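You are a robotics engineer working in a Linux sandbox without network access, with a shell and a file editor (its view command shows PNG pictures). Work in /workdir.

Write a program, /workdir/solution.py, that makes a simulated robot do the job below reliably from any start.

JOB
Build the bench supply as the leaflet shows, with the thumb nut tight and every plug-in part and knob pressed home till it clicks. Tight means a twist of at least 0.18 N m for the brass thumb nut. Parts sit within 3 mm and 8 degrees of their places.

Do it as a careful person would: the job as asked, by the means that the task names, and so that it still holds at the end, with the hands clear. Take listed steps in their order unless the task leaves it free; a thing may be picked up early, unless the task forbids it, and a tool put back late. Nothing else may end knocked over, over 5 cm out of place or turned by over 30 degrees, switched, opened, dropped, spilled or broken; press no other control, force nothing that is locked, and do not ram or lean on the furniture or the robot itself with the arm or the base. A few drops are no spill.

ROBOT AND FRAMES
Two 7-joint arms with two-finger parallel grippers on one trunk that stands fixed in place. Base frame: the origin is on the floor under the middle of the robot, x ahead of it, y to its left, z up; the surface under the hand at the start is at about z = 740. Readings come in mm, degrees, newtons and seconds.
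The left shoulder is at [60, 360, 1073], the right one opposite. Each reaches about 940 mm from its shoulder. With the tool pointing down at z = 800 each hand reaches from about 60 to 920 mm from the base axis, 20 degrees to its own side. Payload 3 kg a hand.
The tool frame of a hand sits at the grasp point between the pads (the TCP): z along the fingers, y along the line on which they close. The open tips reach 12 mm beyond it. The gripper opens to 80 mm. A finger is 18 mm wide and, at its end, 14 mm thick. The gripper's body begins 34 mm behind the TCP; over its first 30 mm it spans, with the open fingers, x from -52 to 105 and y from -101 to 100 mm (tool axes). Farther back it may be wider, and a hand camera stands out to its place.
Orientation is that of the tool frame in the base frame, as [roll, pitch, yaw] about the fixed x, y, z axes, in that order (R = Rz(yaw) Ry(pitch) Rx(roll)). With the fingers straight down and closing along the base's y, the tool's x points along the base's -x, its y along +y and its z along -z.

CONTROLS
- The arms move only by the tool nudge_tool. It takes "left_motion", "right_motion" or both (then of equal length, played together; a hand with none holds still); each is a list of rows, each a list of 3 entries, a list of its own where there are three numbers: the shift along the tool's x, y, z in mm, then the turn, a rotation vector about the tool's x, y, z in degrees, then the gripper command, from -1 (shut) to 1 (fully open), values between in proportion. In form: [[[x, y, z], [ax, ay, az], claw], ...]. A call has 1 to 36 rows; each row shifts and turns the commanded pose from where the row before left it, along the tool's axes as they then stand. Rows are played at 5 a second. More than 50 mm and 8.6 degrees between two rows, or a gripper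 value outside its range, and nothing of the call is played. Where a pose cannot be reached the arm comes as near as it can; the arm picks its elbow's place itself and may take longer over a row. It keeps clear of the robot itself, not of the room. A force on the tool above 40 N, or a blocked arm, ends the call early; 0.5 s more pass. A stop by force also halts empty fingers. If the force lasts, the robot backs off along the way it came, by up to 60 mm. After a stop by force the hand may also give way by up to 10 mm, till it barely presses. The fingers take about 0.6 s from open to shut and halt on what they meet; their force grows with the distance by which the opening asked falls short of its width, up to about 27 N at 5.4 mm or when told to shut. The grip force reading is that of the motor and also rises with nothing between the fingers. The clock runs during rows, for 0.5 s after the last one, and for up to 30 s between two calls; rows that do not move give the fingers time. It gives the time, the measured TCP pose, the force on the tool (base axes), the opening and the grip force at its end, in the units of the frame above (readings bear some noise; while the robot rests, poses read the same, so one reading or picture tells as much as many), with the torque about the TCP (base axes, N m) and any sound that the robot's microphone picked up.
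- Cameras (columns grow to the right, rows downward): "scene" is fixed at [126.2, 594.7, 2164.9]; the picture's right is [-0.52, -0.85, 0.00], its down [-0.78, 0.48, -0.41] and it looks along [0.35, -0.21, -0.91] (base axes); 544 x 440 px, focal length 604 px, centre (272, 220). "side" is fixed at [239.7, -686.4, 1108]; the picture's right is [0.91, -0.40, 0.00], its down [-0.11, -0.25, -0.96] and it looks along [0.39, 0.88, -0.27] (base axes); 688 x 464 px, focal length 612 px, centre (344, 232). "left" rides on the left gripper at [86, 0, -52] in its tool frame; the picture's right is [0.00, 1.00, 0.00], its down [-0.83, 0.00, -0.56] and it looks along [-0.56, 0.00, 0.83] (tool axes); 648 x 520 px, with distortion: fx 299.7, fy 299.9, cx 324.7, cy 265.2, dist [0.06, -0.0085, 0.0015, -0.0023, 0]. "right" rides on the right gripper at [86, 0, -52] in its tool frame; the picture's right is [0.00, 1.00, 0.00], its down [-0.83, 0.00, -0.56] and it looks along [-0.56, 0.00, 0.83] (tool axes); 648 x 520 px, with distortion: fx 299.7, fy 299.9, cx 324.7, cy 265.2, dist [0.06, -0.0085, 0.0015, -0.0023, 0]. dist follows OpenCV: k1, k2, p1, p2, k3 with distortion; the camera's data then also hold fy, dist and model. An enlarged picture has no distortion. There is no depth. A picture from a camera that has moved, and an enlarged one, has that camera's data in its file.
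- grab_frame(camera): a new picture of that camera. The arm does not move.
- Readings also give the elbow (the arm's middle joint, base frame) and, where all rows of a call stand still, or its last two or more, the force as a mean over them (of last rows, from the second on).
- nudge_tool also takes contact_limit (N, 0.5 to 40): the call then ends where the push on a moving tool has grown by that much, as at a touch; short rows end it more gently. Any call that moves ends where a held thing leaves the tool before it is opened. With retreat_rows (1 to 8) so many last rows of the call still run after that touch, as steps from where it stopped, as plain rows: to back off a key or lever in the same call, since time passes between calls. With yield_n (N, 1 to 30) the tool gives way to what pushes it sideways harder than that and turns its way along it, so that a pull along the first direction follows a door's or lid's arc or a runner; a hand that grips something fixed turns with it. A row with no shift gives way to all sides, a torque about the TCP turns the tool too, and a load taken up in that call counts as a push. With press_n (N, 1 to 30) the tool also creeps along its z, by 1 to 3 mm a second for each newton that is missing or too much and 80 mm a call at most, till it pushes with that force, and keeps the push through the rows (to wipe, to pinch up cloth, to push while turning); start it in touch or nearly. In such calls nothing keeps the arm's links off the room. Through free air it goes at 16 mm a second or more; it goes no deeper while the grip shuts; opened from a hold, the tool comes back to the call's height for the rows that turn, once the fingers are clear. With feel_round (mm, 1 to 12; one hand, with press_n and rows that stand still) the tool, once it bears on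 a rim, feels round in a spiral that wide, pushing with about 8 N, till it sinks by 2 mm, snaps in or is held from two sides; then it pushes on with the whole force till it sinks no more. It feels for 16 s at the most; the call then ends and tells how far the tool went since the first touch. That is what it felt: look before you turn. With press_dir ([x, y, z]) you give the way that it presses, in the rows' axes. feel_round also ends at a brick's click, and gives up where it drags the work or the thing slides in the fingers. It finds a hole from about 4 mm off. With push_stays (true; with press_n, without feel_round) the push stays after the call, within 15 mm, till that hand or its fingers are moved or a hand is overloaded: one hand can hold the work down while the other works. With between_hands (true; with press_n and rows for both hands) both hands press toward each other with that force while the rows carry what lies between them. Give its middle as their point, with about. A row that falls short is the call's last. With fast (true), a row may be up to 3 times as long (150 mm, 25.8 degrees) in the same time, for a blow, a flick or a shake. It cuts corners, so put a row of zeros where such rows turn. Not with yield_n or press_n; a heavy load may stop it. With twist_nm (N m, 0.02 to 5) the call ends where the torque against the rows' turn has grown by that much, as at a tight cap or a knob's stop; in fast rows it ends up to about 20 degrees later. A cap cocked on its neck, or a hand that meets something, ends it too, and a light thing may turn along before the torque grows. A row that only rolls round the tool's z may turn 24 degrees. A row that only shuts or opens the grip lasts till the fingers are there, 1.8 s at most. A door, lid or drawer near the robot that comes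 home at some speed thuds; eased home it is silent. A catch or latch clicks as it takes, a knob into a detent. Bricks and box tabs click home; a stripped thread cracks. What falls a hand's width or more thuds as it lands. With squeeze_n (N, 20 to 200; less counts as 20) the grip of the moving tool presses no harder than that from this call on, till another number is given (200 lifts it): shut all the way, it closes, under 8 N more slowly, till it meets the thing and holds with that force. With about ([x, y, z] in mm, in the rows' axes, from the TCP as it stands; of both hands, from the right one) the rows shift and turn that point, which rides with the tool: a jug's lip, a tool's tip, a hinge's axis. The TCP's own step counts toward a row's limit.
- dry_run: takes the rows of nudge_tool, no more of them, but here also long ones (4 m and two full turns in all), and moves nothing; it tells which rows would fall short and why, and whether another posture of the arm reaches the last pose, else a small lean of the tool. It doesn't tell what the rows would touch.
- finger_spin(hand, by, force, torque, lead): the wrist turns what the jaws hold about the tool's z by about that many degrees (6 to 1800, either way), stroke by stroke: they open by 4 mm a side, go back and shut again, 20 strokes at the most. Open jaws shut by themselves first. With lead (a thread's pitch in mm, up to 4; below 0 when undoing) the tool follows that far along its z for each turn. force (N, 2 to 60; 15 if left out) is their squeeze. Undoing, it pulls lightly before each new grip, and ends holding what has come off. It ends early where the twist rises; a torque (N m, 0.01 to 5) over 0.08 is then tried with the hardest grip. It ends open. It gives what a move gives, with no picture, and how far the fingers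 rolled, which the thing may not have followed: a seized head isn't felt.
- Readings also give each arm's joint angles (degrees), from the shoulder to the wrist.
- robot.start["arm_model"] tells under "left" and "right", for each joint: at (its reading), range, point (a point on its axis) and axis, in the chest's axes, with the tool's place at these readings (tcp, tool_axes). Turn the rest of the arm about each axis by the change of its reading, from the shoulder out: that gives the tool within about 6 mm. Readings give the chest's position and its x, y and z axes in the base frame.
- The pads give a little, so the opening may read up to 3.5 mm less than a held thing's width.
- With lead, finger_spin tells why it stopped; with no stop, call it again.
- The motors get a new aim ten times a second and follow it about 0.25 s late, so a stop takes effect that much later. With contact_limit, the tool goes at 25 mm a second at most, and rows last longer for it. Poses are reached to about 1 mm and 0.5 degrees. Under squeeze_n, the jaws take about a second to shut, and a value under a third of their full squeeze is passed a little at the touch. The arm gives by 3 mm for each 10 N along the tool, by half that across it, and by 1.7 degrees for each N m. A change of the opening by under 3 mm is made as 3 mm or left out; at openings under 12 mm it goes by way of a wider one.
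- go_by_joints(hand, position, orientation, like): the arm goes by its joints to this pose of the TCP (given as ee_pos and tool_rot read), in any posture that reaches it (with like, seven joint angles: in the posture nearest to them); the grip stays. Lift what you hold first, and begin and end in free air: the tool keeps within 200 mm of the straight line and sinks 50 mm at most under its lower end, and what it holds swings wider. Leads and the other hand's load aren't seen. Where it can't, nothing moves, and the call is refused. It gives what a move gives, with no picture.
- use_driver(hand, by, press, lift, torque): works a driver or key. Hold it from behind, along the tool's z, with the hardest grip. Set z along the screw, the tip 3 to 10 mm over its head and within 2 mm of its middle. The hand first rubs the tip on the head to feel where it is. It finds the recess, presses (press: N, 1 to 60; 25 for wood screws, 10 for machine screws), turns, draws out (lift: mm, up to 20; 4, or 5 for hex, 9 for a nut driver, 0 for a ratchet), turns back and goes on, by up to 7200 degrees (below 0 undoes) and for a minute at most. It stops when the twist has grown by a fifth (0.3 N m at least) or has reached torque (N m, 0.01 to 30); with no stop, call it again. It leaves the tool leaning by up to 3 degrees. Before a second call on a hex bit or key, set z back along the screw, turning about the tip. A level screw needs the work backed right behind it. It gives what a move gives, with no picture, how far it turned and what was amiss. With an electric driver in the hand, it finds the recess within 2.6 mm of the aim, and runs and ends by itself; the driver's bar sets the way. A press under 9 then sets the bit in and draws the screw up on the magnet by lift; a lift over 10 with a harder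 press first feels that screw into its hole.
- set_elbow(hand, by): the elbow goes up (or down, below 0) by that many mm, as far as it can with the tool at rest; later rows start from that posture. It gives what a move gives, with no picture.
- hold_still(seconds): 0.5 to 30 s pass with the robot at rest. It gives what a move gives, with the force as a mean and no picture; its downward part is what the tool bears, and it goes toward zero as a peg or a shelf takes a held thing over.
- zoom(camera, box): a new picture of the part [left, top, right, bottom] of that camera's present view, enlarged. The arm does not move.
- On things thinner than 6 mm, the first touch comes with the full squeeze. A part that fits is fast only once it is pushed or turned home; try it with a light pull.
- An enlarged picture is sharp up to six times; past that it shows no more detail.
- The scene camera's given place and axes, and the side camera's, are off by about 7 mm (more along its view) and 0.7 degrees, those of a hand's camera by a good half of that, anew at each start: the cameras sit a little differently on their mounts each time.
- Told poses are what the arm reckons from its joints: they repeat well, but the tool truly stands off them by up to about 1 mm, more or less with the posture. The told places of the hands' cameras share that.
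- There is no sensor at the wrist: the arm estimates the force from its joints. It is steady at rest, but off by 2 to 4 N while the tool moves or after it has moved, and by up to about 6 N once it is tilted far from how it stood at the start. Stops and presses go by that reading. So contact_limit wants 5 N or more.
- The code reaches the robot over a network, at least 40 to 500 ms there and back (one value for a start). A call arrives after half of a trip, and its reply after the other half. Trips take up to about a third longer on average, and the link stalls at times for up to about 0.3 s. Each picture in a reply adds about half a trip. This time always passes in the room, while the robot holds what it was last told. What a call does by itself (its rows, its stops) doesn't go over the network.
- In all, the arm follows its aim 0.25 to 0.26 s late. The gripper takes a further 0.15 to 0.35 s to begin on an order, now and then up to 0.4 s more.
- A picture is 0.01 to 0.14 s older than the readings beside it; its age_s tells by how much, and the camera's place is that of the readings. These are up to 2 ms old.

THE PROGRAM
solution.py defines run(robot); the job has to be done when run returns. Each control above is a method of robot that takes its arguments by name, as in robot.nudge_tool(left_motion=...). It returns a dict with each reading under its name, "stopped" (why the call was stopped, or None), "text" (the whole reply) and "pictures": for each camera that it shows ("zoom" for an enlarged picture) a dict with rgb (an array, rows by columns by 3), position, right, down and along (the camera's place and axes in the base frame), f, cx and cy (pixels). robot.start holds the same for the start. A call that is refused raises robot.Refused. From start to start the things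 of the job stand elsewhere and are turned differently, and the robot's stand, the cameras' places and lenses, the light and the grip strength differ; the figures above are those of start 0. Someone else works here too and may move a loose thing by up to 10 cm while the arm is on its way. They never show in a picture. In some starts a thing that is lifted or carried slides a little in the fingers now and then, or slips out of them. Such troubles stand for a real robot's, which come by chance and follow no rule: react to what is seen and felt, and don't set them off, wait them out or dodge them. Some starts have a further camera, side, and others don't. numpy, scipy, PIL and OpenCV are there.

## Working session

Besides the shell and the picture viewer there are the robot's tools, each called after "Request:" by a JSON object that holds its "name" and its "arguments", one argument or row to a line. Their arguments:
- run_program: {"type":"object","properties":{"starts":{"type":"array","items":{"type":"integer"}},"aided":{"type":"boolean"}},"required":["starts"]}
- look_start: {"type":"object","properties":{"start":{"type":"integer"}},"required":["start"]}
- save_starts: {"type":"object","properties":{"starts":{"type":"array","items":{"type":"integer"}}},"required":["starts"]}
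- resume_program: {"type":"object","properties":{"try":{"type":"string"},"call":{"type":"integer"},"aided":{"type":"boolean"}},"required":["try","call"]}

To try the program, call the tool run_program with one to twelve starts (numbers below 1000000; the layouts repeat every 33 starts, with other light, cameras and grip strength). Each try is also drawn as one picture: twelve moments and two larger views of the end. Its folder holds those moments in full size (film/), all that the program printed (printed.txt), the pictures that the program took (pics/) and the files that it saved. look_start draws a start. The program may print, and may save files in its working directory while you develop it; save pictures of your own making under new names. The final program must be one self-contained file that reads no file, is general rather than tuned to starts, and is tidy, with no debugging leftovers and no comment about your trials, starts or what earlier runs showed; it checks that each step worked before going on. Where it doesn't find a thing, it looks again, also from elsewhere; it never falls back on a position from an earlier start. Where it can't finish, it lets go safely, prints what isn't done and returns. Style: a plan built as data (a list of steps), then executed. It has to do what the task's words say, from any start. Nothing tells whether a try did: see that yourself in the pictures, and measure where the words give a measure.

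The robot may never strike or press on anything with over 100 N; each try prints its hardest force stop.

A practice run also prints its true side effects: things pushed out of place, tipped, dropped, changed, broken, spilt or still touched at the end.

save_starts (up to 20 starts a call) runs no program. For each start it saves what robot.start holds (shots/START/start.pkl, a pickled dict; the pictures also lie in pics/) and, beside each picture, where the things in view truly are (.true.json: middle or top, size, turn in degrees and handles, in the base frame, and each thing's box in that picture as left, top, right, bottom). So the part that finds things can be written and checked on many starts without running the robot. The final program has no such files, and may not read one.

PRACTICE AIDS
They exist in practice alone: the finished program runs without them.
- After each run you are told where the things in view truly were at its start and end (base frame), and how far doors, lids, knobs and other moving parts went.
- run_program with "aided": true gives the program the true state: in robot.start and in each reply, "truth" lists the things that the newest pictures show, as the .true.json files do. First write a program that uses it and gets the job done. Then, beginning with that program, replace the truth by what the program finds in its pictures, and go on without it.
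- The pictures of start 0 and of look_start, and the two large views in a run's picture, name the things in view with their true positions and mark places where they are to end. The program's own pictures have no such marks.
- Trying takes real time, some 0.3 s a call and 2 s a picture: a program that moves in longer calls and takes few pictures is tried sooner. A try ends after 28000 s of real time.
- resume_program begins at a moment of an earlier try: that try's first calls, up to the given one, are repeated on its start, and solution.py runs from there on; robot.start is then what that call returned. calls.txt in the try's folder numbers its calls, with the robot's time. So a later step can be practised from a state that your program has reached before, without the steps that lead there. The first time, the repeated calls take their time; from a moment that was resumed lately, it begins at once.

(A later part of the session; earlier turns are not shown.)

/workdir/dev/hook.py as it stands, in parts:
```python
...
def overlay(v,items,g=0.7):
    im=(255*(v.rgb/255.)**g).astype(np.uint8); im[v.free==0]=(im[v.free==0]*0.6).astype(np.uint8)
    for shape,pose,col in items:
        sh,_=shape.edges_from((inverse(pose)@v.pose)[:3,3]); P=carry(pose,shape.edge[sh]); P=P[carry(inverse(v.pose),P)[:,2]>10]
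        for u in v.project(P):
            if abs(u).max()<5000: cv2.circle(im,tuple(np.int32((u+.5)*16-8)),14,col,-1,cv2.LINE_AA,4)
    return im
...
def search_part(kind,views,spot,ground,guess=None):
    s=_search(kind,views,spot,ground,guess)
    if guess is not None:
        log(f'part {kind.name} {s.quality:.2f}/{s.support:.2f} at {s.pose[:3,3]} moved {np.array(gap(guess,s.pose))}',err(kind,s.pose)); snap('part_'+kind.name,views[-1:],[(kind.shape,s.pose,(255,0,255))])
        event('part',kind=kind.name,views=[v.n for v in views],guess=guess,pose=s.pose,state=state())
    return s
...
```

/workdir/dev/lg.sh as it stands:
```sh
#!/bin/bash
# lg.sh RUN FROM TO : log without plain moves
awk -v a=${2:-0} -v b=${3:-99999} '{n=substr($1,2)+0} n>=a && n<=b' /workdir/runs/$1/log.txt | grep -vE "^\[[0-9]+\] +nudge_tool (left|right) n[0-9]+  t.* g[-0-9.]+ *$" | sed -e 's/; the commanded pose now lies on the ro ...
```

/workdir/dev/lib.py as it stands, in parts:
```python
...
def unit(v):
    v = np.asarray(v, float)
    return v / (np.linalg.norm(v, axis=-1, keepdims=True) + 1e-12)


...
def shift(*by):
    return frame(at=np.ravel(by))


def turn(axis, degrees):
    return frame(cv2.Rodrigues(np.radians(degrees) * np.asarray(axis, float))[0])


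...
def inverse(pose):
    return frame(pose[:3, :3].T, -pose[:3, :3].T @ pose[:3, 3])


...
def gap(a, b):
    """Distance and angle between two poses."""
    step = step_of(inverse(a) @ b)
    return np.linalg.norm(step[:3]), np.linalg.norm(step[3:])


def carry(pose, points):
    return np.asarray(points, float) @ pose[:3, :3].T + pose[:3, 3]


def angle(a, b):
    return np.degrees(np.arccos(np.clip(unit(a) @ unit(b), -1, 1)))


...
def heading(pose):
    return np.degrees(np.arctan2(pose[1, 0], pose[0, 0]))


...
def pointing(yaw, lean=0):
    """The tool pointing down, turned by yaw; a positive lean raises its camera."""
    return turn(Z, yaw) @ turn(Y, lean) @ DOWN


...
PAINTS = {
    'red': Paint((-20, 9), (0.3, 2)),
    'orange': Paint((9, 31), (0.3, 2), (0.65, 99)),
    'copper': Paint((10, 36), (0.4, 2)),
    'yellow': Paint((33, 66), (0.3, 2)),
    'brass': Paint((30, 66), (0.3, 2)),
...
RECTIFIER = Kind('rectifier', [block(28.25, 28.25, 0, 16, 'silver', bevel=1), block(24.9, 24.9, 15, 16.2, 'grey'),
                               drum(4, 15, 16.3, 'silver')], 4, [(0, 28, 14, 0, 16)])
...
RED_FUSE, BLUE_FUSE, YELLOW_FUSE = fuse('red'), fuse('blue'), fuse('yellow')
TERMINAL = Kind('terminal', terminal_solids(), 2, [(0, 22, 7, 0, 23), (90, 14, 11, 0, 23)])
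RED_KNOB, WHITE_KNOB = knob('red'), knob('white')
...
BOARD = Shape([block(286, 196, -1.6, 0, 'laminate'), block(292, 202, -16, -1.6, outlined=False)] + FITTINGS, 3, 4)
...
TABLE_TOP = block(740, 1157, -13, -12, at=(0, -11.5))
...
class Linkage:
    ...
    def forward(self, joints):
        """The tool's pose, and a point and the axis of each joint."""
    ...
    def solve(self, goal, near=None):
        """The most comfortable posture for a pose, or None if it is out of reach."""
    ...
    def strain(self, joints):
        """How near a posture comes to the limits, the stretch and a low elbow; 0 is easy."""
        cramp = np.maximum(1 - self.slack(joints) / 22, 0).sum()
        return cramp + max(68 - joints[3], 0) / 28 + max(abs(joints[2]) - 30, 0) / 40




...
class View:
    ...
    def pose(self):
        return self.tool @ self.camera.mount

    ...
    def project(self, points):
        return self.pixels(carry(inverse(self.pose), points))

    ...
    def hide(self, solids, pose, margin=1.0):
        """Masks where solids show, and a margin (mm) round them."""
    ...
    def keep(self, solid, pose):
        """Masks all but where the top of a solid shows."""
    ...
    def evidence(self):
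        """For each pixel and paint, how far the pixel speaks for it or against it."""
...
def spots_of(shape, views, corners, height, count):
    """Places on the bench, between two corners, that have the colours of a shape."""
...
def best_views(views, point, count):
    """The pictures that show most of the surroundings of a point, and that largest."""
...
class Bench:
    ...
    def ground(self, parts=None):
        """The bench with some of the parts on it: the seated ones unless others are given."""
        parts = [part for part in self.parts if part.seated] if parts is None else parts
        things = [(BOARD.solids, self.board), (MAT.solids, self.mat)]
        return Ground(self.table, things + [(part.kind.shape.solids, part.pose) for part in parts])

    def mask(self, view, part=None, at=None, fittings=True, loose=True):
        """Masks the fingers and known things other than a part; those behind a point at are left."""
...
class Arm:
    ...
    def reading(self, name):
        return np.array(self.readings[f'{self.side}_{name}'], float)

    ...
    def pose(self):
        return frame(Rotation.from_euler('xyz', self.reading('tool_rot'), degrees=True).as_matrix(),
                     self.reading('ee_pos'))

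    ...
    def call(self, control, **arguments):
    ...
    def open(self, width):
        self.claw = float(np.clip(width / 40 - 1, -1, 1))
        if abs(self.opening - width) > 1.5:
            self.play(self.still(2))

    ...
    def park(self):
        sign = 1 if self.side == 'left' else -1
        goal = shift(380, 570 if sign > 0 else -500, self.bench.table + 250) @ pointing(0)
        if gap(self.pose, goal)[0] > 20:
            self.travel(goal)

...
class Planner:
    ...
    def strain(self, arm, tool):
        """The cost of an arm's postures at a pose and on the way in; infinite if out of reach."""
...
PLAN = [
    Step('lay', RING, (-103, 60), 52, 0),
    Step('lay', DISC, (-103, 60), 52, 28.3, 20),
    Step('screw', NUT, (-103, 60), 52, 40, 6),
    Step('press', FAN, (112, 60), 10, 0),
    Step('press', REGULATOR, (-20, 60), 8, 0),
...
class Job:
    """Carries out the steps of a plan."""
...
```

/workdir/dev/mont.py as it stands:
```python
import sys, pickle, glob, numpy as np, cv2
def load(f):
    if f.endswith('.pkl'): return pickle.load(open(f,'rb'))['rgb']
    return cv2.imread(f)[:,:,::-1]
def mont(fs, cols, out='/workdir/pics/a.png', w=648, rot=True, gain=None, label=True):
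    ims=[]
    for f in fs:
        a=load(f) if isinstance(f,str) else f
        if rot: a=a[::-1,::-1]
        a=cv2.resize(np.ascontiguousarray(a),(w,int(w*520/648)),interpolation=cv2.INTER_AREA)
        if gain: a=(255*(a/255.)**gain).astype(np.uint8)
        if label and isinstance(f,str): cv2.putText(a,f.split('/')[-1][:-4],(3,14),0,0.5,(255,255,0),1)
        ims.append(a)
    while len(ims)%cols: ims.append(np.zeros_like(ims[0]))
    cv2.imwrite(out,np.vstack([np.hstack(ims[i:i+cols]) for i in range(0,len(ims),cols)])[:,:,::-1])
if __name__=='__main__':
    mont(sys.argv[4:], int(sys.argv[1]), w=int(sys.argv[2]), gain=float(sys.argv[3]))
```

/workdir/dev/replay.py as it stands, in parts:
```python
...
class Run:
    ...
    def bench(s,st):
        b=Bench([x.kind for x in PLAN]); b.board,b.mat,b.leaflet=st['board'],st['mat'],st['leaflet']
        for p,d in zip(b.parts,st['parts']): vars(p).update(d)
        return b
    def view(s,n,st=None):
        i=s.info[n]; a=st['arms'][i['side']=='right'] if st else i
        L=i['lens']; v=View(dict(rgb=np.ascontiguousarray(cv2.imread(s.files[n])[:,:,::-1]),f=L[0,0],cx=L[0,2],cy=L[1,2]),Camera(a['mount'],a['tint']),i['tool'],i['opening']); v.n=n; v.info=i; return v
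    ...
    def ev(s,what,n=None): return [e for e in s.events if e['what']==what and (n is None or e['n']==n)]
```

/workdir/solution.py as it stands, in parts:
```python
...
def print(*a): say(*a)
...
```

```bash
cd /workdir; cp solution.py dev/solution_014.py; python3 build.py; cat mk.py build.py; cat > /tmp/exp.py <<'E'

def run(robot):
    import time
    np.set_printoptions(precision=1, suppress=True, linewidth=200)
    job=Job(robot,PLAN); rng=np.random.default_rng(0); out=open('log.txt','w')
    job.right.park()
    for arm,cy in ((job.left,350),(job.right,-200)):
        arm.other.park()
        for i in range(16):
            while True:
                goal=shift(rng.uniform(380,700),cy+rng.uniform(-250,250),rng.uniform(950,1020))@pointing(rng.uniform(-180,180),rng.uniform(-40,40))
                if i%4==3: goal=shift(rng.normal(size=3)*[15,15,3])@arm.pose@turn(Z,rng.normal()*10)
                q=arm.linkage.solve(goal)
                if q is not None and arm.linkage.strain(q)<0.8: break
            q0=arm.reading('joint angles'); t0=arm.readings['t']; p0=arm.pose; r0=time.time()
            P=np.array([arm.linkage.forward(q0+(q-q0)*s)[0][:3,3] for s in np.linspace(0,1,21)])
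            d=unit(P[-1]-P[0]); off=np.linalg.norm(np.cross(P-P[0],d),axis=1).max(); sink=min(P[0,2],P[-1,2])-P[:,2].min()
            try:
                r=arm.call('go_by_joints',hand=arm.side,position=goal[:3,3].tolist(),orientation=Rotation.from_matrix(goal[:3,:3]).as_euler('xyz',degrees=True).tolist(),like=q.tolist())
            except Trouble as t:
                print(arm.side,'REFUSED',f'off{off:.0f} sink{sink:.0f}',q-q0,str(t)[:300],file=out); continue
            q1=arm.reading('joint angles')
            extra=[l for l in r['text'].split('\n') if l.strip() and not l.startswith(('left_','right_','chest','t:','left joints','right joints'))]
            print(arm.side,f"dt{r['t']-t0:.1f} max{abs(q1-q0).max():.0f} L{gap(p0,goal)[0]:.0f} off{off:.0f} sink{sink:.0f} dq{(q1-q0).round()} miss{(q1-q).round()} gap{np.array(gap(arm.pose,goal))} fk{np.array(gap(arm.linkage.forward(q1)[0],arm.pose))}",r['stopped'] or '',extra if i==0 else '',file=out,flush=True)
E
cat dev/lib.py /tmp/exp.py > solution.py
```

```text
"""mk.py [last=N] [resume=RUN:CALL] [extra.py ...] -> solution.py with the dev hook"""
import sys, pickle, base64, zlib, subprocess, glob
a=dict(x.split('=') for x in sys.argv[1:] if '=' in x); extra=[x for x in sys.argv[1:] if '=' not in x]
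subprocess.run(['python3','/workdir/build.py','/workdir/dev/hook.py',*extra],check=True)
tail=f"\nLAST={a.get('last',99)}\n"
if 'resume' in a:
    R=[]
    for x in a['resume'].split(','):
        r,c=x.split(':'); d=pickle.load(open(glob.glob(f'/workdir/runs/{r}*/dev.pkl')[0],'rb')); R.append(dict(state=d['states'][int(c)],start=d['start']))
        zooms={v['n'] for v in d['views']}; c=int(c)
        while c in zooms: c-=1
        R[-1]['state']['n']=c; print('resume',r,'at call',c)
    blob=base64.b64encode(zlib.compress(pickle.dumps(R))).decode()
    tail+=f"RESUMES=pickle.loads(zlib.decompress(base64.b64decode('{blob}')))\n"
open('/workdir/solution.py','a').write(tail)
import glob, sys
src=''.join(open(f).read() for f in sorted(glob.glob('/workdir/src/*.py')))
open('/workdir/dev/lib.py','w').write(src)
if len(sys.argv)>1:
    extra=''.join('\n\n'+open(f).read() for f in sys.argv[1:] if f!='final')
    open('/workdir/solution.py','w').write(src+extra)
```

Request:
{"name": "run_program", "arguments": {
  "starts": [0]
}}

```text
start 0: the program ran to its end; ended at 99 s after 34 calls; force stops 0; side effects: none; picture: runs/015_start0/film.png
truly, at the start (base frame, mm): supply chassis middle [616.0, 244.0, 786.0], turned -90.0 degrees; ring transformer middle [762.0, 639.0, 766.0], turned -91.0 degrees; clamp disc middle [507.0, 661.0, 753.0], turned -36.0 degrees; brass thumb nut middle [673.0, 688.0, 747.0], turned -153.0 degrees; finned regulator middle [746.0, 296.0, 763.0], turned 84.0 degrees; finned regulator middle [442.0, -42.0, 751.0], turned -120.0 degrees; fan cassette middle [671.0, -48.0, 761.0], turned 102.0 degrees; square rectifier middle [839.0, 561.0, 748.0], turned 34.0 degrees; blue capacitor middle [577.0, 635.0,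 763.0], turned 113.0 degrees; blue capacitor middle [435.0, 622.0, 751.0], turned -53.0 degrees; blue capacitor middle [614.0, 587.0, 763.0], turned 114.0 degrees; blue capacitor middle [655.0, 486.0, 763.0], turned -127.0 degrees; orange relay middle [819.0, -51.0, 750.0], turned -4.0 degrees; orange relay middle [793.0, -188.0, 750.0], turned 136.0 degrees; red blade fuse middle [487.0, 514.0, 755.0], turned -180.0 degrees; blue blade fuse middle [472.0, 187.0, 745.0], turned -68.0 degrees
truly, at the end (base frame, mm): supply chassis middle [616.0, 244.0, 786.0], turned -90.0 degrees; ring transformer middle [762.0, 639.0, 766.0], turned -91.0 degrees; clamp disc middle [507.0, 661.0, 753.0], turned -36.0 degrees; brass thumb nut middle [673.0, 688.0, 747.0], turned -153.0 degrees; finned regulator middle [746.0, 296.0, 763.0], turned 84.0 degrees; finned regulator middle [442.0, -42.0, 751.0], turned -120.0 degrees; fan cassette middle [671.0, -48.0, 761.0], turned 102.0 degrees; square rectifier middle [839.0, 561.0, 748.0], turned 34.0 degrees; blue capacitor middle [577.0, 635.0, 763.0], turned 113.0 degrees; blue capacitor middle [435.0, 622.0, 751.0], turned -53.0 degrees; blue capacitor middle [614.0, 587.0, 763.0], turned 114.0 degrees; blue capacitor middle [655.0, 486.0, 763.0], turned -127.0 degrees; orange relay middle [819.0, -51.0, 750.0], turned -4.0 degrees; orange relay middle [793.0, -188.0, 750.0], turned 136.0 degrees; red blade fuse middle [487.0, 514.0, 755.0], turned -180.0 degrees; blue blade fuse middle [472.0, 187.0, 745.0], turned -68.0 degrees
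```

```bash
cd /workdir; cut -c1-260 runs/015_start0/log.txt
```

```text
left dt3.7 max120 L236 off37 sink0 dq[  18.   24.    2.   -2.  -37.  -43. -120.] miss[-6. -0.  6. -0. -2.  0.  1.] gap[0.2 0.3] fk[1.2 0.1]  []
left dt4.2 max139 L196 off38 sink0 dq[-12.  37.  -4. -74.  41.  93. 139.] miss[ 0. -0. -0. -0.  0.  0. -0.] gap[0.7 0.2] fk[0.7 0.1]  
left dt4.2 max139 L304 off38 sink11 dq[  31.  -28.    1.   48.  -24.  -68. -139.] miss[-2.  0.  2. -0. -1.  0.  0.] gap[0.3 0.3] fk[0.3 0.1]  
left dt1.0 max5 L21 off0 sink0 dq[-2. -2. -0.  3.  0. -2. -5.] miss[-2. -0.  2.  0. -1. -0.  1.] gap[0.5 0.3] fk[0.9 0.1]  
left dt1.9 max45 L181 off9 sink0 dq[-11. -18.  -5.  21.  17.  -4. -45.] miss[ 4. -0. -4. -0. -1.  0.  0.] gap[0.4 0.2] fk[0.5 0.1]  
left dt2.2 max58 L158 off6 sink0 dq[-11.   7.  -4.  -2. -21.  -2.  58.] miss[ 7. -0. -7. -0.  0.  0. -0.] gap[0.3 0.2] fk[0.5 0.1]  
left dt5.9 max215 L193 off19 sink0 dq[  8.  -7.  15.  11.  89. -15. 215.] miss[-6.  0.  6. -0.  2.  1. -1.] gap[0.7 0.2] fk[0.7 0. ]  
left dt1.4 max18 L8 off0 sink0 dq[  1.   0.  -1.  -1.  -1.  -0. -18.] miss[-6. -0.  6. -0.  2.  0. -1.] gap[0.6 0.3] fk[0.3 0.1]  
left dt4.5 max154 L303 off10 sink0 dq[ -22.  -21.  -10.   13. -109.   30. -154.] miss[ 1. -0. -1. -0. -1.  1.  0.] gap[0.5 0.1] fk[0.4 0. ]  
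left dt2.7 max77 L253 off21 sink0 dq[ 27.  17.   4. -15.  43.  23.  77.] miss[-1. -0.  1. -0.  0.  0. -0.] gap[0.3 0.2] fk[0.4 0.1]  
left dt3.6 max116 L153 off11 sink1 dq[   6.    4.   -0.   -2.   45.  -18. -116.] miss[ 0. -0. -0.  0.  0. -0. -0.] gap[0.2 0.2] fk[0.4 0.1]  
left dt1.0 max4 L34 off0 sink0 dq[ 2.  3.  2. -4.  1. -2. -4.] miss[-1.  0.  1. -0. -0.  0.  0.] gap[0.3 0.3] fk[0.4 0.1]  
left dt2.9 max77 L488 off56 sink3 dq[-42.   6.  -6. -12. -54.   7.  77.] miss[ 2.  0. -3. -0. -0.  0. -0.] gap[0.2 0.2] fk[0.5 0.1]  
left dt3.7 max119 L178 off7 sink0 dq[  2.  24.   2. -33.   9.   2. 119.] miss[ 1.  0. -1. -0.  1.  0. -0.] gap[0.3 0.3] fk[1.2 0. ]  
left dt1.8 max33 L170 off3 sink0 dq[ -5. -23.   4.  33.  18.  -1. -20.] miss[-2. -0.  2. -0. -0.  0. -0.] gap[0.4 0.1] fk[0.  0.1]  
left dt1.0 max5 L24 off0 sink0 dq[-1.  1. -2. -1. -1.  1.  5.] miss[-0.  0. -0. -0. -0.  0. -0.] gap[0.2 0.2] fk[0.8 0.1]  
right dt2.3 max60 L539 off102 sink0 dq[ 41.  34.  31. -35.  19.   2. -60.] miss[-4.  0.  4. -0. -0.  0.  0.] gap[1.  0.4] fk[0.7 0.1]  []
right dt1.6 max32 L114 off4 sink0 dq[ -1.  16.  -6. -15.  -8.   5.  32.] miss[-0. -0.  0.  0.  0. -0. -0.] gap[0.5 0.3] fk[0.7 0.1]  
right dt2.0 max39 L170 off8 sink0 dq[ -2. -29.   1.  39.   6. -17. -14.] miss[-1. -0.  1. -0.  0.  0. -0.] gap[0.5 0.1] fk[1.  0.1]  
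right dt1.0 max4 L21 off0 sink0 dq[-0.  3. -0. -4.  0.  1.  0.] miss[-1.  0.  1. -0.  0.  0. -0.] gap[0.8 0.4] fk[0.6 0.1]  
right dt4.0 max130 L90 off2 sink0 dq[   0.   20.    2.  -31.   -0.   27. -130.] miss[-3. -0.  3.  0. -1. -0.  0.] gap[0.3 0.2] fk[0.7 0.1]  
right dt5.2 max180 L204 off16 sink0 dq[ -8. -16. -14.  24.   2. -41. 180.] miss[ 11.  -0. -11.  -0.  -1.   0.   1.] gap[0.2 0.1] fk[0.2 0.1]  
right dt4.1 max135 L144 off9 sink0 dq[   0.   12.   12.  -21.    8.   33. -135.] miss[-0.  0.  1. -0. -0.  0. -0.] gap[0.6 0.3] fk[0.5 0. ]  
right dt0.9 max3 L8 off0 sink0 dq[-0.  1.  0. -2. -0.  0. -3.] miss[-1. -0.  1.  0. -0. -0.  0.] gap[0.4 0.2] fk[0.4 0.1]  
right dt2.3 max57 L84 off15 sink0 dq[ 25. -27. -28.  40.  -7. -50. -57.] miss[ 0. -0. -1.  0. -1.  0.  1.] gap[0.7 0.1] fk[0.5 0.1]  
right dt5.7 max208 L178 off38 sink15 dq[-38.  13.  18. -20.   7.  74. 208.] miss[ 9.  0. -9. -0. -0.  0.  0.] gap[0.6 0.3] fk[0.6 0.1]  
right dt3.1 max95 L232 off41 sink11 dq[ -2.  10.   2.  -6. -56. -49. -95.] miss[ 5.  0. -5.  0.  0. -0. -0.] gap[0.7 0.2] fk[0.7 0.1]  
right dt1.1 max7 L14 off0 sink0 dq[ 1.  0.  0. -1.  1.  1.  7.] miss[ 5.  0. -5.  0.  1. -0. -1.] gap[0.5 0.1] fk[0.4 0. ]  
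right dt3.7 max122 L192 off20 sink16 dq[ -1.  18.   8. -29.  72.  39. 122.] miss[-1. -0.  1.  0. -1. -0.  0.] gap[0.3 0.1] fk[0.5 0.1]  
right dt1.6 max32 L76 off7 sink5 dq[  3. -19.  -0.  27. -27. -28. -32.] miss[-2.  0.  2. -0. -1. -0.  1.] gap[0.5 0.2] fk[0.4 0. ]  
right dt3.7 max120 L253 off16 sink0 dq[  12.   -9.   18.   11.  -30.  -15. -120.] miss[-21.  -0.  21.   0.   0.  -0.  -0.] gap[0.4 0.3] fk[0.5 0.1]  
right dt1.5 max18 L14 off0 sink0 dq[ 18.  -1. -18.   3.  -2.  -1.   9.] miss[-3.  0.  3.  0. -0. -0. -0.] gap[0.6 0.3] fk[0.8 0.1]  
```

```bash
cd /workdir/dev; W=260 ./lg.sh 014_start1 285 312 | head -30; echo; W=260 ./lg.sh 014_start9 325 345 | head -24; echo;  W=260 ./lg.sh 014_start11 280 296 | head -20
```

```text
[288] held regulator 0.55/0.95 moved [-0.2 -0. -0.4 -0. -0.3 0.1] err[-0.3 0.3 0.4] tilt 43.9/45 0.1s
[288] == fit regulator real 1220s
[290] held regulator 0.04/0.96 moved [-0.8 -0.1 1.9 0.2 -2.1 -0. ] err[-0.5 -0.2 -0.9] tilt 1.9/2 0.1s
[290] board [665.9 244.4 768.4] yaw -90.0 0.84
[291] left n2 {'contact_limit': 10} t811 p[726.1 199.7 830.8] r[ 179.5 -2.3 -179.9] F[ 0.9 -0.6 -1.5] o39.2 g27.9 
[292] held regulator -0.15/0.94 moved [-0.1 0. 0.2 0. 0.1 -0. ] err[-0.3 0.8 -0.3] tilt 0.5/1 0.1s
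[292] board [665.9 244.4 768.5] yaw -89.9 0.89
[297] left n4 {'contact_limit': 7} t819 p[725.7 199.2 812. ] r[ 179.9 -2.6 -179.9] F[ 0.4 -2.3 1.1] o39.2 g28.0 stopped in row 4 (left hand): CONTACT 
[298] left n10 {'press_n': 22, 'press_dir': [-0.05, -0.0, 1.0]} t822 p[726. 199.5 810.6] r[-180. -2.4 -179.9] F[-9.8 1.8 20.7] o39.2 g27.8 heard: snap
[301] home regulator True 0.96 [ 0.1 -0.2 -0.3 0.4 0. 0. ] err[-0. 0.5 0.4] tilt 0.1/0
[301] == pick rectifier real 1250s
[301] plan pick NONE 6.8s
[301] plan pick NONE 10.1s
[301] == drag rectifier real 1267s
[301] drag None 1.5s
[301] rectifier: there is no way to take it
[301] == recover rectifier real 1269s
[303] == pick rectifier real 1275s
[303] plan pick NONE 10.7s
[303] plan pick NONE 11.4s
[303] == drag rectifier real 1297s
[303] drag None 1.9s
[303] rectifier: there is no way to take it
[303] == recover rectifier real 1299s
[305] == pick rectifier real 1305s
[305] plan pick NONE 6.9s
[305] plan pick NONE 6.0s
[305] == drag rectifier real 1318s
[305] drag None 1.4s
[305] rectifier: there is no way to take it

[325] held regulator 0.50/0.98 moved [ 0.1 -0.1 0. 0.1 -0.3 -0. ] err[-0.5 0. 0.3] tilt 45.2/46 0.1s
[325] == fit regulator real 1219s
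[327] held regulator 0.04/0.97 moved [-0. -0.1 -0. 0.1 -0.1 -0.2] err[-0.2 0.3 0.8] tilt 0.2/1 0.2s
[327] board [665.2 194.2 767.4] yaw -89.8 0.86
[328] left n2 {'contact_limit': 10} t829 p[724.8 149.1 827.9] r[-180. -0.3 180. ] F[1.2 1.1 1.3] o39.0 g38.4 
[329] held regulator -0.09/0.96 moved [-0. -0. 0.1 -0. 0.3 0.1] err[ 0.5 -0. 0.3] tilt 0.3/1 0.3s
[329] board [664.9 194.4 767.5] yaw -89.8 0.89
[332] left n4 {'contact_limit': 7} t832 p[725.4 149.8 809.9] r[179.7 0.2 180. ] F[ 2.2 -0.2 1.3] o39.0 g38.5 stopped in row 4 (left hand): CONTACT 
[333] left n10 {'press_n': 22, 'press_dir': [0.0, -0.01, 1.0]} t835 p[725.7 149.5 808.6] r[179.8 0.2 180. ] F[-7. 2.5 22.1] o39.0 g39.0 heard: snap
[336] home regulator True 0.98 [ 0.1 -0.5 0.2 0.3 0. 0.1] err[-0.9 0.5 -0.7] tilt 0.2/0
[336] == pick rectifier real 1244s
[336] plan pick NONE 4.3s
[337] plan pick NONE 3.5s
[337] == drag rectifier real 1255s
[337] drag None 1.2s
[337] rectifier: there is no way to take it
[337] == recover rectifier real 1256s
[339] == pick rectifier real 1258s
[339] plan pick NONE 3.8s
[339] plan pick NONE 3.4s
[339] == drag rectifier real 1266s
[339] drag None 1.5s
[339] rectifier: there is no way to take it
[339] == recover rectifier real 1267s

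[281] left n4 {'contact_limit': 7} t798 p[676.9 299.2 811.3] r[179.6 0. 179.9] F[-0.1 0.7 -1.5] o39.3 g26.8 stopped in row 4 (left hand): CONTACT 
[282] left n10 {'press_n': 22, 'press_dir': [0.0, -0.01, 1.0]} t800 p[676.8 299.1 809.4] r[179.4 0.3 180. ] F[-8.9 3.2 21. ] o39.3 g26.7 heard: snap
[285] home regulator True 0.99 [-0.1 0.1 0.1 -0.2 -0.1 0. ] err[-0.3 0.1 -0.5] tilt 0.2/0
[285] == pick rectifier real 1180s
[285] plan pick right other w21 lean34 c12.6 at [833.1 -5.2 771.2] g[-9. 0.9 1.1] 5.0s
[288] part rectifier 0.03/0.00 at [835.5 -2.9 756.2] moved [ 7.8 170.3] err[ 270.5 -727.9 -3.8] tilt 131.4/0
[292] find 1/1 0s: rectifier 0.80 [972. 97. 759.] t49
[292] rectifier: the rectifier is not where it was seen
[292] == recover rectifier real 1204s
[294] == pick rectifier real 1205s
[294] plan pick NONE 4.5s
[295] plan pick NONE 5.0s
[295] == drag rectifier real 1220s
[295] drag None 0.6s
[295] rectifier: there is no way to take it
[295] == recover rectifier real 1221s
```

```bash
cd /workdir/dev; cat tools.py | head -60; cat > f1.py <<'E'
from replay import *
import sys
NAME={'ring transformer':'ring transformer','clamp disc':'clamp disc','brass thumb nut':'thumb nut','finned regulator':'regulator','fan cassette':'fan','blue capacitor':'capacitor','square rectifier':'rectifier','orange relay':'relay','red blade fuse':'red fuse','blue blade fuse':'blue fuse','yellow blade fuse':'yellow fuse'}
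for k in range(12):
    r=Run(f'014_start{k}/'); st=r.states[min(r.states)]; T=r.d['start']['truth']
    allT={}
    for v in r.d['views']:
        if v['n']<=st['n']:
            for t in v['truth']: allT[(t['name'],tuple(np.round(np.array(t['centre'])/10)))]=t
    for t in T: allT[(t['name'],tuple(np.round(np.array(t['centre'])/10)))]=t
    out=[]
    for s,p in zip(PLAN,st['parts']):
        c=[t for t in allT.values() if NAME.get(t['name'])==s.kind.name]
        if p['pose'] is None: out.append(s.kind.name+' MISSING'); continue
        if not c: continue
        t=min(c,key=lambda t:np.linalg.norm(p['pose'][:3,3]-t['centre'])); e=np.linalg.norm(p['pose'][:3,3]-t['centre'])
        if e>4: out.append(f"{s.kind.name} at {p['pose'][:3,3].round()} true {np.round(t['centre'])} tilt {t['tilt']}")
    print(k,out)
E
python3 f1.py; grep -h "find [0-9]*/20" ../runs/014_start{1,9,11}/log.txt | cut -c1-900
```

```text
import sys; sys.path.insert(0,'/workdir/dev')
from lib import *
import pickle, glob, time, json
from mont import mont
np.set_printoptions(precision=2,suppress=True,linewidth=170)
def start_of(n): return pickle.load(open(f'/workdir/shots/{n}/start.pkl','rb'))
def toolpose(r,h): return frame(Rotation.from_euler('xyz',r[h+'_tool_rot'],degrees=True).as_matrix(),r[h+'_ee_pos'])
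def told_pose(p): return frame(Rotation.from_matrix(np.transpose([p['right'],p['down'],p['along']])).as_matrix(),p['position'])
def new_camera(h='left',n=0):
    r=start_of(n); return Camera(inverse(toolpose(r,h))@told_pose(r['pictures'][h]))
def load(f,cam,opening=80):
    p=pickle.load(open(f,'rb'))
    h=p.get('hand') or min(p['tool'],key=lambda h:np.linalg.norm(p['tool'][h][0]-p['position']))
    cam=cam[h] if isinstance(cam,dict) else cam
    v=View(p,cam,p['tool'] if isinstance(p['tool'],np.ndarray) else frame(*p['tool'][h][::-1]),p['opening'] if 'opening' in p else p['open'][h]); v.hand=h; v.p=p; v.name=f; return v
def overlay(v,items,s=1,g=0.7,dim=True,crop=None):
    im=(255*(v.rgb/255.)**g).astype(np.uint8)
    if dim: im[v.free==0]=(im[v.free==0]*0.6).astype(np.uint8)
    im=cv2.resize(im,None,fx=s,fy=s,interpolation=cv2.INTER_CUBIC)
    for it in items:
        shape,pose=it[:2]; col=it[2] if len(it)>2 else (255,0,255)
        sh,_=shape.edges_from((inverse(pose)@v.pose)[:3,3])
        P=carry(pose,shape.edge[sh]); P=P[carry(inverse(v.pose),P)[:,2]>10]
        for u in v.project(P):
            if abs(u).max()<5000: cv2.circle(im,tuple(np.int32((u+.5)*s*16-8)),16,col,-1,cv2.LINE_AA,4)
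    if crop is not None:
        c,r=crop; u=v.project(c)*s; d=r*v.lens[0,0]/carry(inverse(v.pose),c)[2]*s
        M=np.array([[260/d,0,324-u[0]*260/d],[0,260/d,260-u[1]*260/d]]); im=cv2.warpAffine(im,M,(648,520))
    return im
def tpose(t):
    return shift(t['centre'])@turn(Z,t['yaw'])

def fit_params(make,par,free,cases,reaches=(1.2,0.8,0.5,0.4),doubt=(3,3,3,5,5,5),step=1.0):
    """cases: list of [views, pose]; fits shape parameters and the poses"""
    from scipy.spatial import cKDTree
    for reach in reaches:
        S=Shape(make(par),step,6); Sd=[Shape(make({**par,k:par[k]+0.05}),step,30) for k in free]
        trees=[cKDTree(np.c_[s.edge,abs(s.along)*3,(s.left+s.right)*2]) for s in Sd]; t0=cKDTree(S.edge)
        R=[];J=[]
        for ci,c in enumerate(cases):
            for v in c[0]:
                seen=inverse(v.pose)@c[1]; P,px,nm,n=v.match(S,seen,reach)
                if not len(P): continue
                f=lambda Q,T=seen:((v.pixels(carry(T,Q))-px)*nm).sum(1)
                r=f(P); j=np.zeros((len(r),len(free)+6*len(cases))); i0=t0.query(P)[1]
                for k,(s,t) in enumerate(zip(Sd,trees)):
                    i=t.query(np.c_[P,abs(S.along[i0])*3,(S.left+S.right)[i0]*2])[1]; d=s.edge[i]-P; d-=s.along[i]*(d*s.along[i]).sum(1)[:,None]
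                    d[np.linalg.norm(d,axis=1)>0.12]=0; j[:,k]=(f(P+d)-r)/0.05
                for k in range(6): j[:,len(free)+6*ci+k]=(f(P,seen@nudged(np.eye(6)[k]*0.01))-r)/0.01
                R.append(r);J.append(j)
        R=np.concatenate(R);J=np.vstack(J);dx=np.zeros(J.shape[1]); pri=np.r_[np.full(len(free),1.),np.tile(np.array(doubt,float)**-2,len(cases))]
        for _ in range(8):
            w=3/(1+((R+J@dx)/(0.25*reach+0.03))**2); dx=-np.linalg.solve(J.T*w@J+np.diag(pri),J.T*w@R)
        for k,d in zip(free,dx): par[k]=par[k]+d
        for ci,c in enumerate(cases): c[1]=c[1]@nudged(dx[len(free)+6*ci:][:6])
    print({k:round(float(v),2) for k,v in par.items()},'med %.3f'%np.median(abs(R+J@dx)),len(R))
    return par

def centred(solids):
    c=np.vstack([s.corners for s in solids]); return [s.moved(shift(0,0,-c[:,2].max()/2)) for s in solids]
0 ['rectifier MISSING']
1 ['rectifier at [1012.    3.  757.] true [836. 521. 760.] tilt 0']
2 []
3 []
4 ['rectifier MISSING']
5 ['rectifier MISSING']
6 []
7 ['regulator at [952. 426. 764.] true [741.  39. 772.] tilt 0', 'rectifier at [959.  30. 759.] true [707. 690. 748.] tilt 0']
8 []
9 ['rectifier at [ 992. -128.  753.] true [626. 443. 760.] tilt 0', 'relay at [ 872. -155.  747.] true [ 870. -155.  750.] tilt 90']
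10 []
11 ['rectifier at [834.  -1. 763.] true [565. 725. 760.] tilt 0']
[50] find 20/20 108s: ring tran 1.07 [767. 680. 753.] t2; clamp dis 1.02 [368. 390. 746.] t1; red knob 1.01 [721. -71. 760.] t2; relay 0.99 [522. 115. 750.] t91; thumb nut 0.98 [584. 501. 759.] t3; fan 0.97 [640.   2. 760.] t89; white kno 0.95 [529.   4. 749.] t3; relay 0.94 [583. -86. 761.] t89; rectifier 0.89 [1012.    3.  757.] t43; red fuse 0.88 [668. 586. 756.] t90; yellow fu 0.82 [895. 658. 745.] t92; capacitor 0.81 [498. 418. 751.] t89; regulator 0.81 [714.  42. 763.] t88; capacitor 0.80 [517. 571. 752.] t88; capacitor 0.79 [729. 461. 763.] t89; regulator 0.78 [507. 220. 753.] t87; blue fuse 0.77 [510. 278. 743.] t89; capacitor 0.73 [552. 495. 763.] t91; terminal 0.69 [793. 127. 758.] t90; terminal 0.62 [ 860. -129.  748.] t93
[56] find 20/20 97s: ring tran 1.07 [841. 603. 760.] t20; red knob 1.04 [497. 120. 750.] t3; relay 1.02 [ 584. -179.  762.] t90; thumb nut 0.95 [762. 543. 758.] t8; clamp dis 0.95 [646. 597. 755.] t31; white kno 0.94 [682. -14. 761.] t4; fan 0.94 [ 523. -164.  756.] t104; blue fuse 0.91 [555. 563. 755.] t89; regulator 0.87 [559. -11. 762.] t90; terminal 0.87 [523. -99. 746.] t91; relay 0.87 [ 872. -155.  747.] t89; yellow fu 0.86 [820. 440. 757.] t89; regulator 0.86 [ 703. -151.  763.] t90; red fuse 0.84 [761. 613. 748.] t71; capacitor 0.80 [772. 408. 763.] t90; capacitor 0.80 [673. 555. 761.] t90; capacitor 0.78 [502. 342. 750.] t90; terminal 0.76 [784. 152. 758.] t92; capacitor 0.74 [532. 627. 750.] t88; rectifier 0.38 [ 992. -128.  753.] t89
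[50] find 20/20 70s: ring tran 1.08 [531. 796. 755.] t2; clamp dis 1.03 [373. 744. 747.] t4; yellow fu 1.02 [469. 708. 746.] t90; red knob 1.02 [660. -13. 762.] t3; thumb nut 0.95 [629. 731. 760.] t3; white kno 0.94 [454.  40. 750.] t5; fan 0.93 [842.  -7. 747.] t89; blue fuse 0.91 [735. 307. 755.] t88; regulator 0.89 [556.  23. 764.] t95; red fuse 0.89 [468. 397. 744.] t89; relay 0.89 [748. 158. 760.] t91; capacitor 0.88 [742. 382. 763.] t90; relay 0.87 [765.  46. 760.] t89; regulator 0.81 [502. 142. 763.] t91; terminal 0.80 [497.  31. 760.] t90; capacitor 0.76 [563. 579. 764.] t89; capacitor 0.75 [788. 716. 763.] t91; capacitor 0.74 [482. 369. 758.] t53; terminal 0.67 [617. 176. 759.] t90; rectifier 0.38 [834.  -1. 763.] t60
```

```bash
cd /workdir/dev; cat mont.py; cat > surv.py <<'E'
from replay import *
NAME={'ring transformer':'ring transformer','clamp disc':'clamp disc','brass thumb nut':'thumb nut','finned regulator':'regulator','fan cassette':'fan','blue capacitor':'capacitor','square rectifier':'rectifier','orange relay':'relay','red blade fuse':'red fuse','blue blade fuse':'blue fuse','yellow blade fuse':'yellow fuse'}
def survey(name):
    r=Run(name+'/'); e=r.ev('find')[0]; st=e['state']; b=r.bench(st)
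    views=[r.view(n,st) for n in e['views']]
    for v in views:
        b.mask(v).keep(TABLE_TOP,b.mat); v.hide(BOARD.solids[:2],b.board)
    T={}
    for t in r.d['start']['truth']+[t for v in r.d['views'] if v['n']<=e['n'] for t in v['truth']]:
        if t['name'] in NAME: T[(t['name'],tuple(np.round(np.array(t['centre'])/10)))]={**t,'kind':NAME[t['name']]}
    return r,b,views,list(T.values()),e
def crop(v,c,r,im=None,size=160):
    im=(255*(v.rgb/255.)**0.7).astype(np.uint8) if im is None else im
    u=v.project(np.array(c,float)); d=r*v.lens[0,0]/carry(inverse(v.pose),c)[2]; h=size/2
    return cv2.warpAffine(im,np.array([[h/d,0,h-u[0]*h/d],[0,h/d,h-u[1]*h/d]]),(size,size),flags=cv2.INTER_CUBIC)
def layer(v,name):
    e=v.evidence[...,list(PAINTS).index(name)].astype(float); return np.dstack([(-e).clip(0)*2,e.clip(0)*2,0*e]).astype(np.uint8)
E
cat > f2.py <<'E'
from surv import *
cols=[]
for k in range(12):
    r,b,views,T,e=survey(f'014_start{k}'); t=[t for t in T if t['kind']=='rectifier'][0]; c=np.array(t['centre'],float)
    vs=best_views(views,c,2)
    s=search_part(RECTIFIER,best_views(views,c,3),c,b.ground())
    spots=spots_of(RECTIFIER.shape,views,e['corners'],758,30); d=[np.linalg.norm((p-c)[:2]) for p in spots]
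    print(k,c,t['tilt'],f'q{s.quality:.2f} s{s.support:.2f} err{np.linalg.norm(s.pose[:3,3]-c):.1f} tilt{angle(s.pose[:3,2],Z):.0f}','rank',int(np.argmin(d)),round(min(d)),len(spots))
    cols.append(np.vstack([crop(vs[0],c,40,size=130),crop(vs[0],c,40,layer(vs[0],'grey'),130),crop(vs[0],c,40,layer(vs[0],'silver'),130),crop(vs[-1],c,40,size=130)]))
cv2.imwrite('../pics/a.png',np.hstack(cols)[:,:,::-1])
print(np.bincount(RECTIFIER.shape.paint)/len(RECTIFIER.shape.paint),list(PAINTS))
E
rm -f ../pics/a.png; python3 f2.py
```

```text
import sys, pickle, glob, numpy as np, cv2
def load(f):
    if f.endswith('.pkl'): return pickle.load(open(f,'rb'))['rgb']
    return cv2.imread(f)[:,:,::-1]
def mont(fs, cols, out='/workdir/pics/a.png', w=648, rot=True, gain=None, label=True):
    ims=[]
    for f in fs:
        a=load(f) if isinstance(f,str) else f
        if rot: a=a[::-1,::-1]
        a=cv2.resize(np.ascontiguousarray(a),(w,int(w*520/648)),interpolation=cv2.INTER_AREA)
        if gain: a=(255*(a/255.)**gain).astype(np.uint8)
        if label and isinstance(f,str): cv2.putText(a,f.split('/')[-1][:-4],(3,14),0,0.5,(255,255,0),1)
        ims.append(a)
    while len(ims)%cols: ims.append(np.zeros_like(ims[0]))
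    cv2.imwrite(out,np.vstack([np.hstack(ims[i:i+cols]) for i in range(0,len(ims),cols)])[:,:,::-1])
if __name__=='__main__':
    mont(sys.argv[4:], int(sys.argv[1]), w=int(sys.argv[2]), gain=float(sys.argv[3]))
0 [839. 561. 748.] 0 q0.61 s0.79 err2.5 tilt5 rank 7 4 30
1 [836. 521. 760.] 0 q0.60 s0.66 err0.4 tilt4 rank 11 5 30
2 [469. 393. 748.] 0 q0.63 s0.76 err2.5 tilt1 rank 3 4 30
3 [673. 564. 760.] 0 q0.73 s0.81 err0.6 tilt1 rank 3 4 30
4 [512. 605. 755.] 40 q0.58 s0.80 err1.1 tilt41 rank 7 8 30
5 [494. 522. 760.] 0 q0.68 s0.94 err0.7 tilt1 rank 10 5 30
6 [612. 399. 760.] 0 q0.70 s0.60 err1.8 tilt1 rank 1 3 30
7 [707. 690. 748.] 0 q0.68 s0.69 err0.6 tilt5 rank 8 8 30
8 [601. 452. 760.] 0 q0.73 s0.93 err1.0 tilt0 rank 3 3 30
9 [626. 443. 760.] 0 q0.68 s0.68 err2.1 tilt1 rank 7 3 30
10 [437. 628. 748.] 0 q0.72 s0.92 err1.3 tilt1 rank 4 0 30
11 [565. 725. 760.] 0 q0.70 s0.83 err1.3 tilt1 rank 18 1 30
[0.   0.   0.   0.   0.   0.   0.   0.   0.   0.17 0.83] ['red', 'orange', 'copper', 'yellow', 'brass', 'gold', 'green', 'blue', 'black', 'grey', 'silver', 'white', 'laminate', 'paper']
```

View /workdir/pics/a.png

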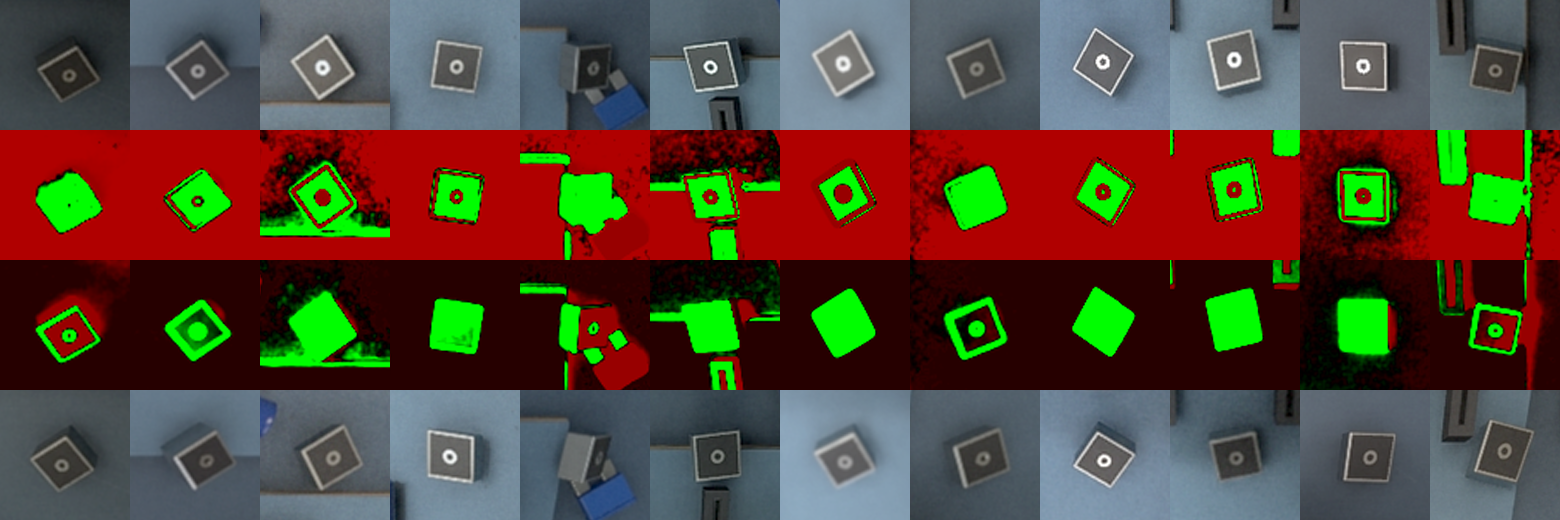

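```bash
cd /workdir/dev; cat > f3.py <<'E'
from surv import *
im=np.full((650,500,3),255,np.uint8); P=lambda p:tuple(np.int32([250+p[0]/2,325-p[1]/2]))
ims=[]
for k in range(12):
    r,b,views,T,e=survey(f'014_start{k}')
    for t in T: cv2.circle(im,P(carry(inverse(b.mat),t['centre'])),2,(0,0,255),-1)
    for s,p in zip(PLAN,r.states[min(r.states)]['parts']):
        if s.kind in (TERMINAL,RED_KNOB,WHITE_KNOB,YELLOW_FUSE) and p['pose'] is not None: cv2.circle(im,P(carry(inverse(b.mat),p['pose'][:3,3])),2,(0,160,0),-1)
    cv2.circle(im,P(carry(inverse(b.mat),b.board[:3,3])),3,(0,0,0),1)
    f=carry(inverse(b.mat)@b.leaflet,[(0,-212,-149),(0,212,-149)]); cv2.line(im,P(f[0]),P(f[1]),(255,0,0))
    print(k,b.mat[:2,3],f'{heading(b.mat):.1f}',f[:,:2].round().ravel(),'far',max(min(np.linalg.norm(np.array(t['centre'])[:2]-[60,y]) for y in (360,-360)) for t in T).round())
    for kk,c in ((1,(1012,3,757)),(7,(952,426,764)),(7,(959,30,759)),(9,(992,-128,753)),(11,(834,-1,763)),(11,(972,97,759))):
        if kk==k:
            v=(best_views(views,np.array(c,float),1) or views)[0]; ims.append(crop(v,c,120,overlay(v,[]),325))
cv2.rectangle(im,P((-150,-400)),P((150,400)),(0,0,0)); cv2.rectangle(im,P((-370,-590)),P((370,567)),(0,0,0))
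cv2.imwrite('../pics/a.png',np.hstack([im,np.vstack([np.hstack(ims[:3]),np.hstack(ims[3:])])])[:,:,::-1])
E
rm -f ../pics/a.png; python3 f3.py
```

```text
0 [640.37 244.21] -0.1 [ 166. -221.  178.  202.] far 819.0
1 [690.59 244.24] 0.1 [ 153. -254.  160.  170.] far 793.0
2 [640.74 244.46] 0.0 [ 160. -245.  157.  179.] far 812.0
3 [640.64 293.94] -0.0 [ 172. -187.  165.  237.] far 801.0
4 [640.92 194.19] 0.1 [ 164. -223.  172.  201.] far 807.0
5 [640.37 243.98] 0.1 [ 165. -239.  167.  185.] far 797.0
6 [640.98 194.22] 0.0 [ 172. -216.  155.  207.] far 755.0
7 [640.91 243.94] -0.0 [ 156. -227.  155.  197.] far 785.0
8 [640.17 244.1 ] 0.1 [ 182. -279.  179.  145.] far 815.0
9 [690.15 193.7 ] 0.2 [ 171. -244.  181.  179.] far 836.0
10 [641.15 293.78] -0.1 [ 177. -279.  173.  145.] far 806.0
11 [640.63 344.16] 0.0 [ 163. -261.  183.  163.] far 857.0
```

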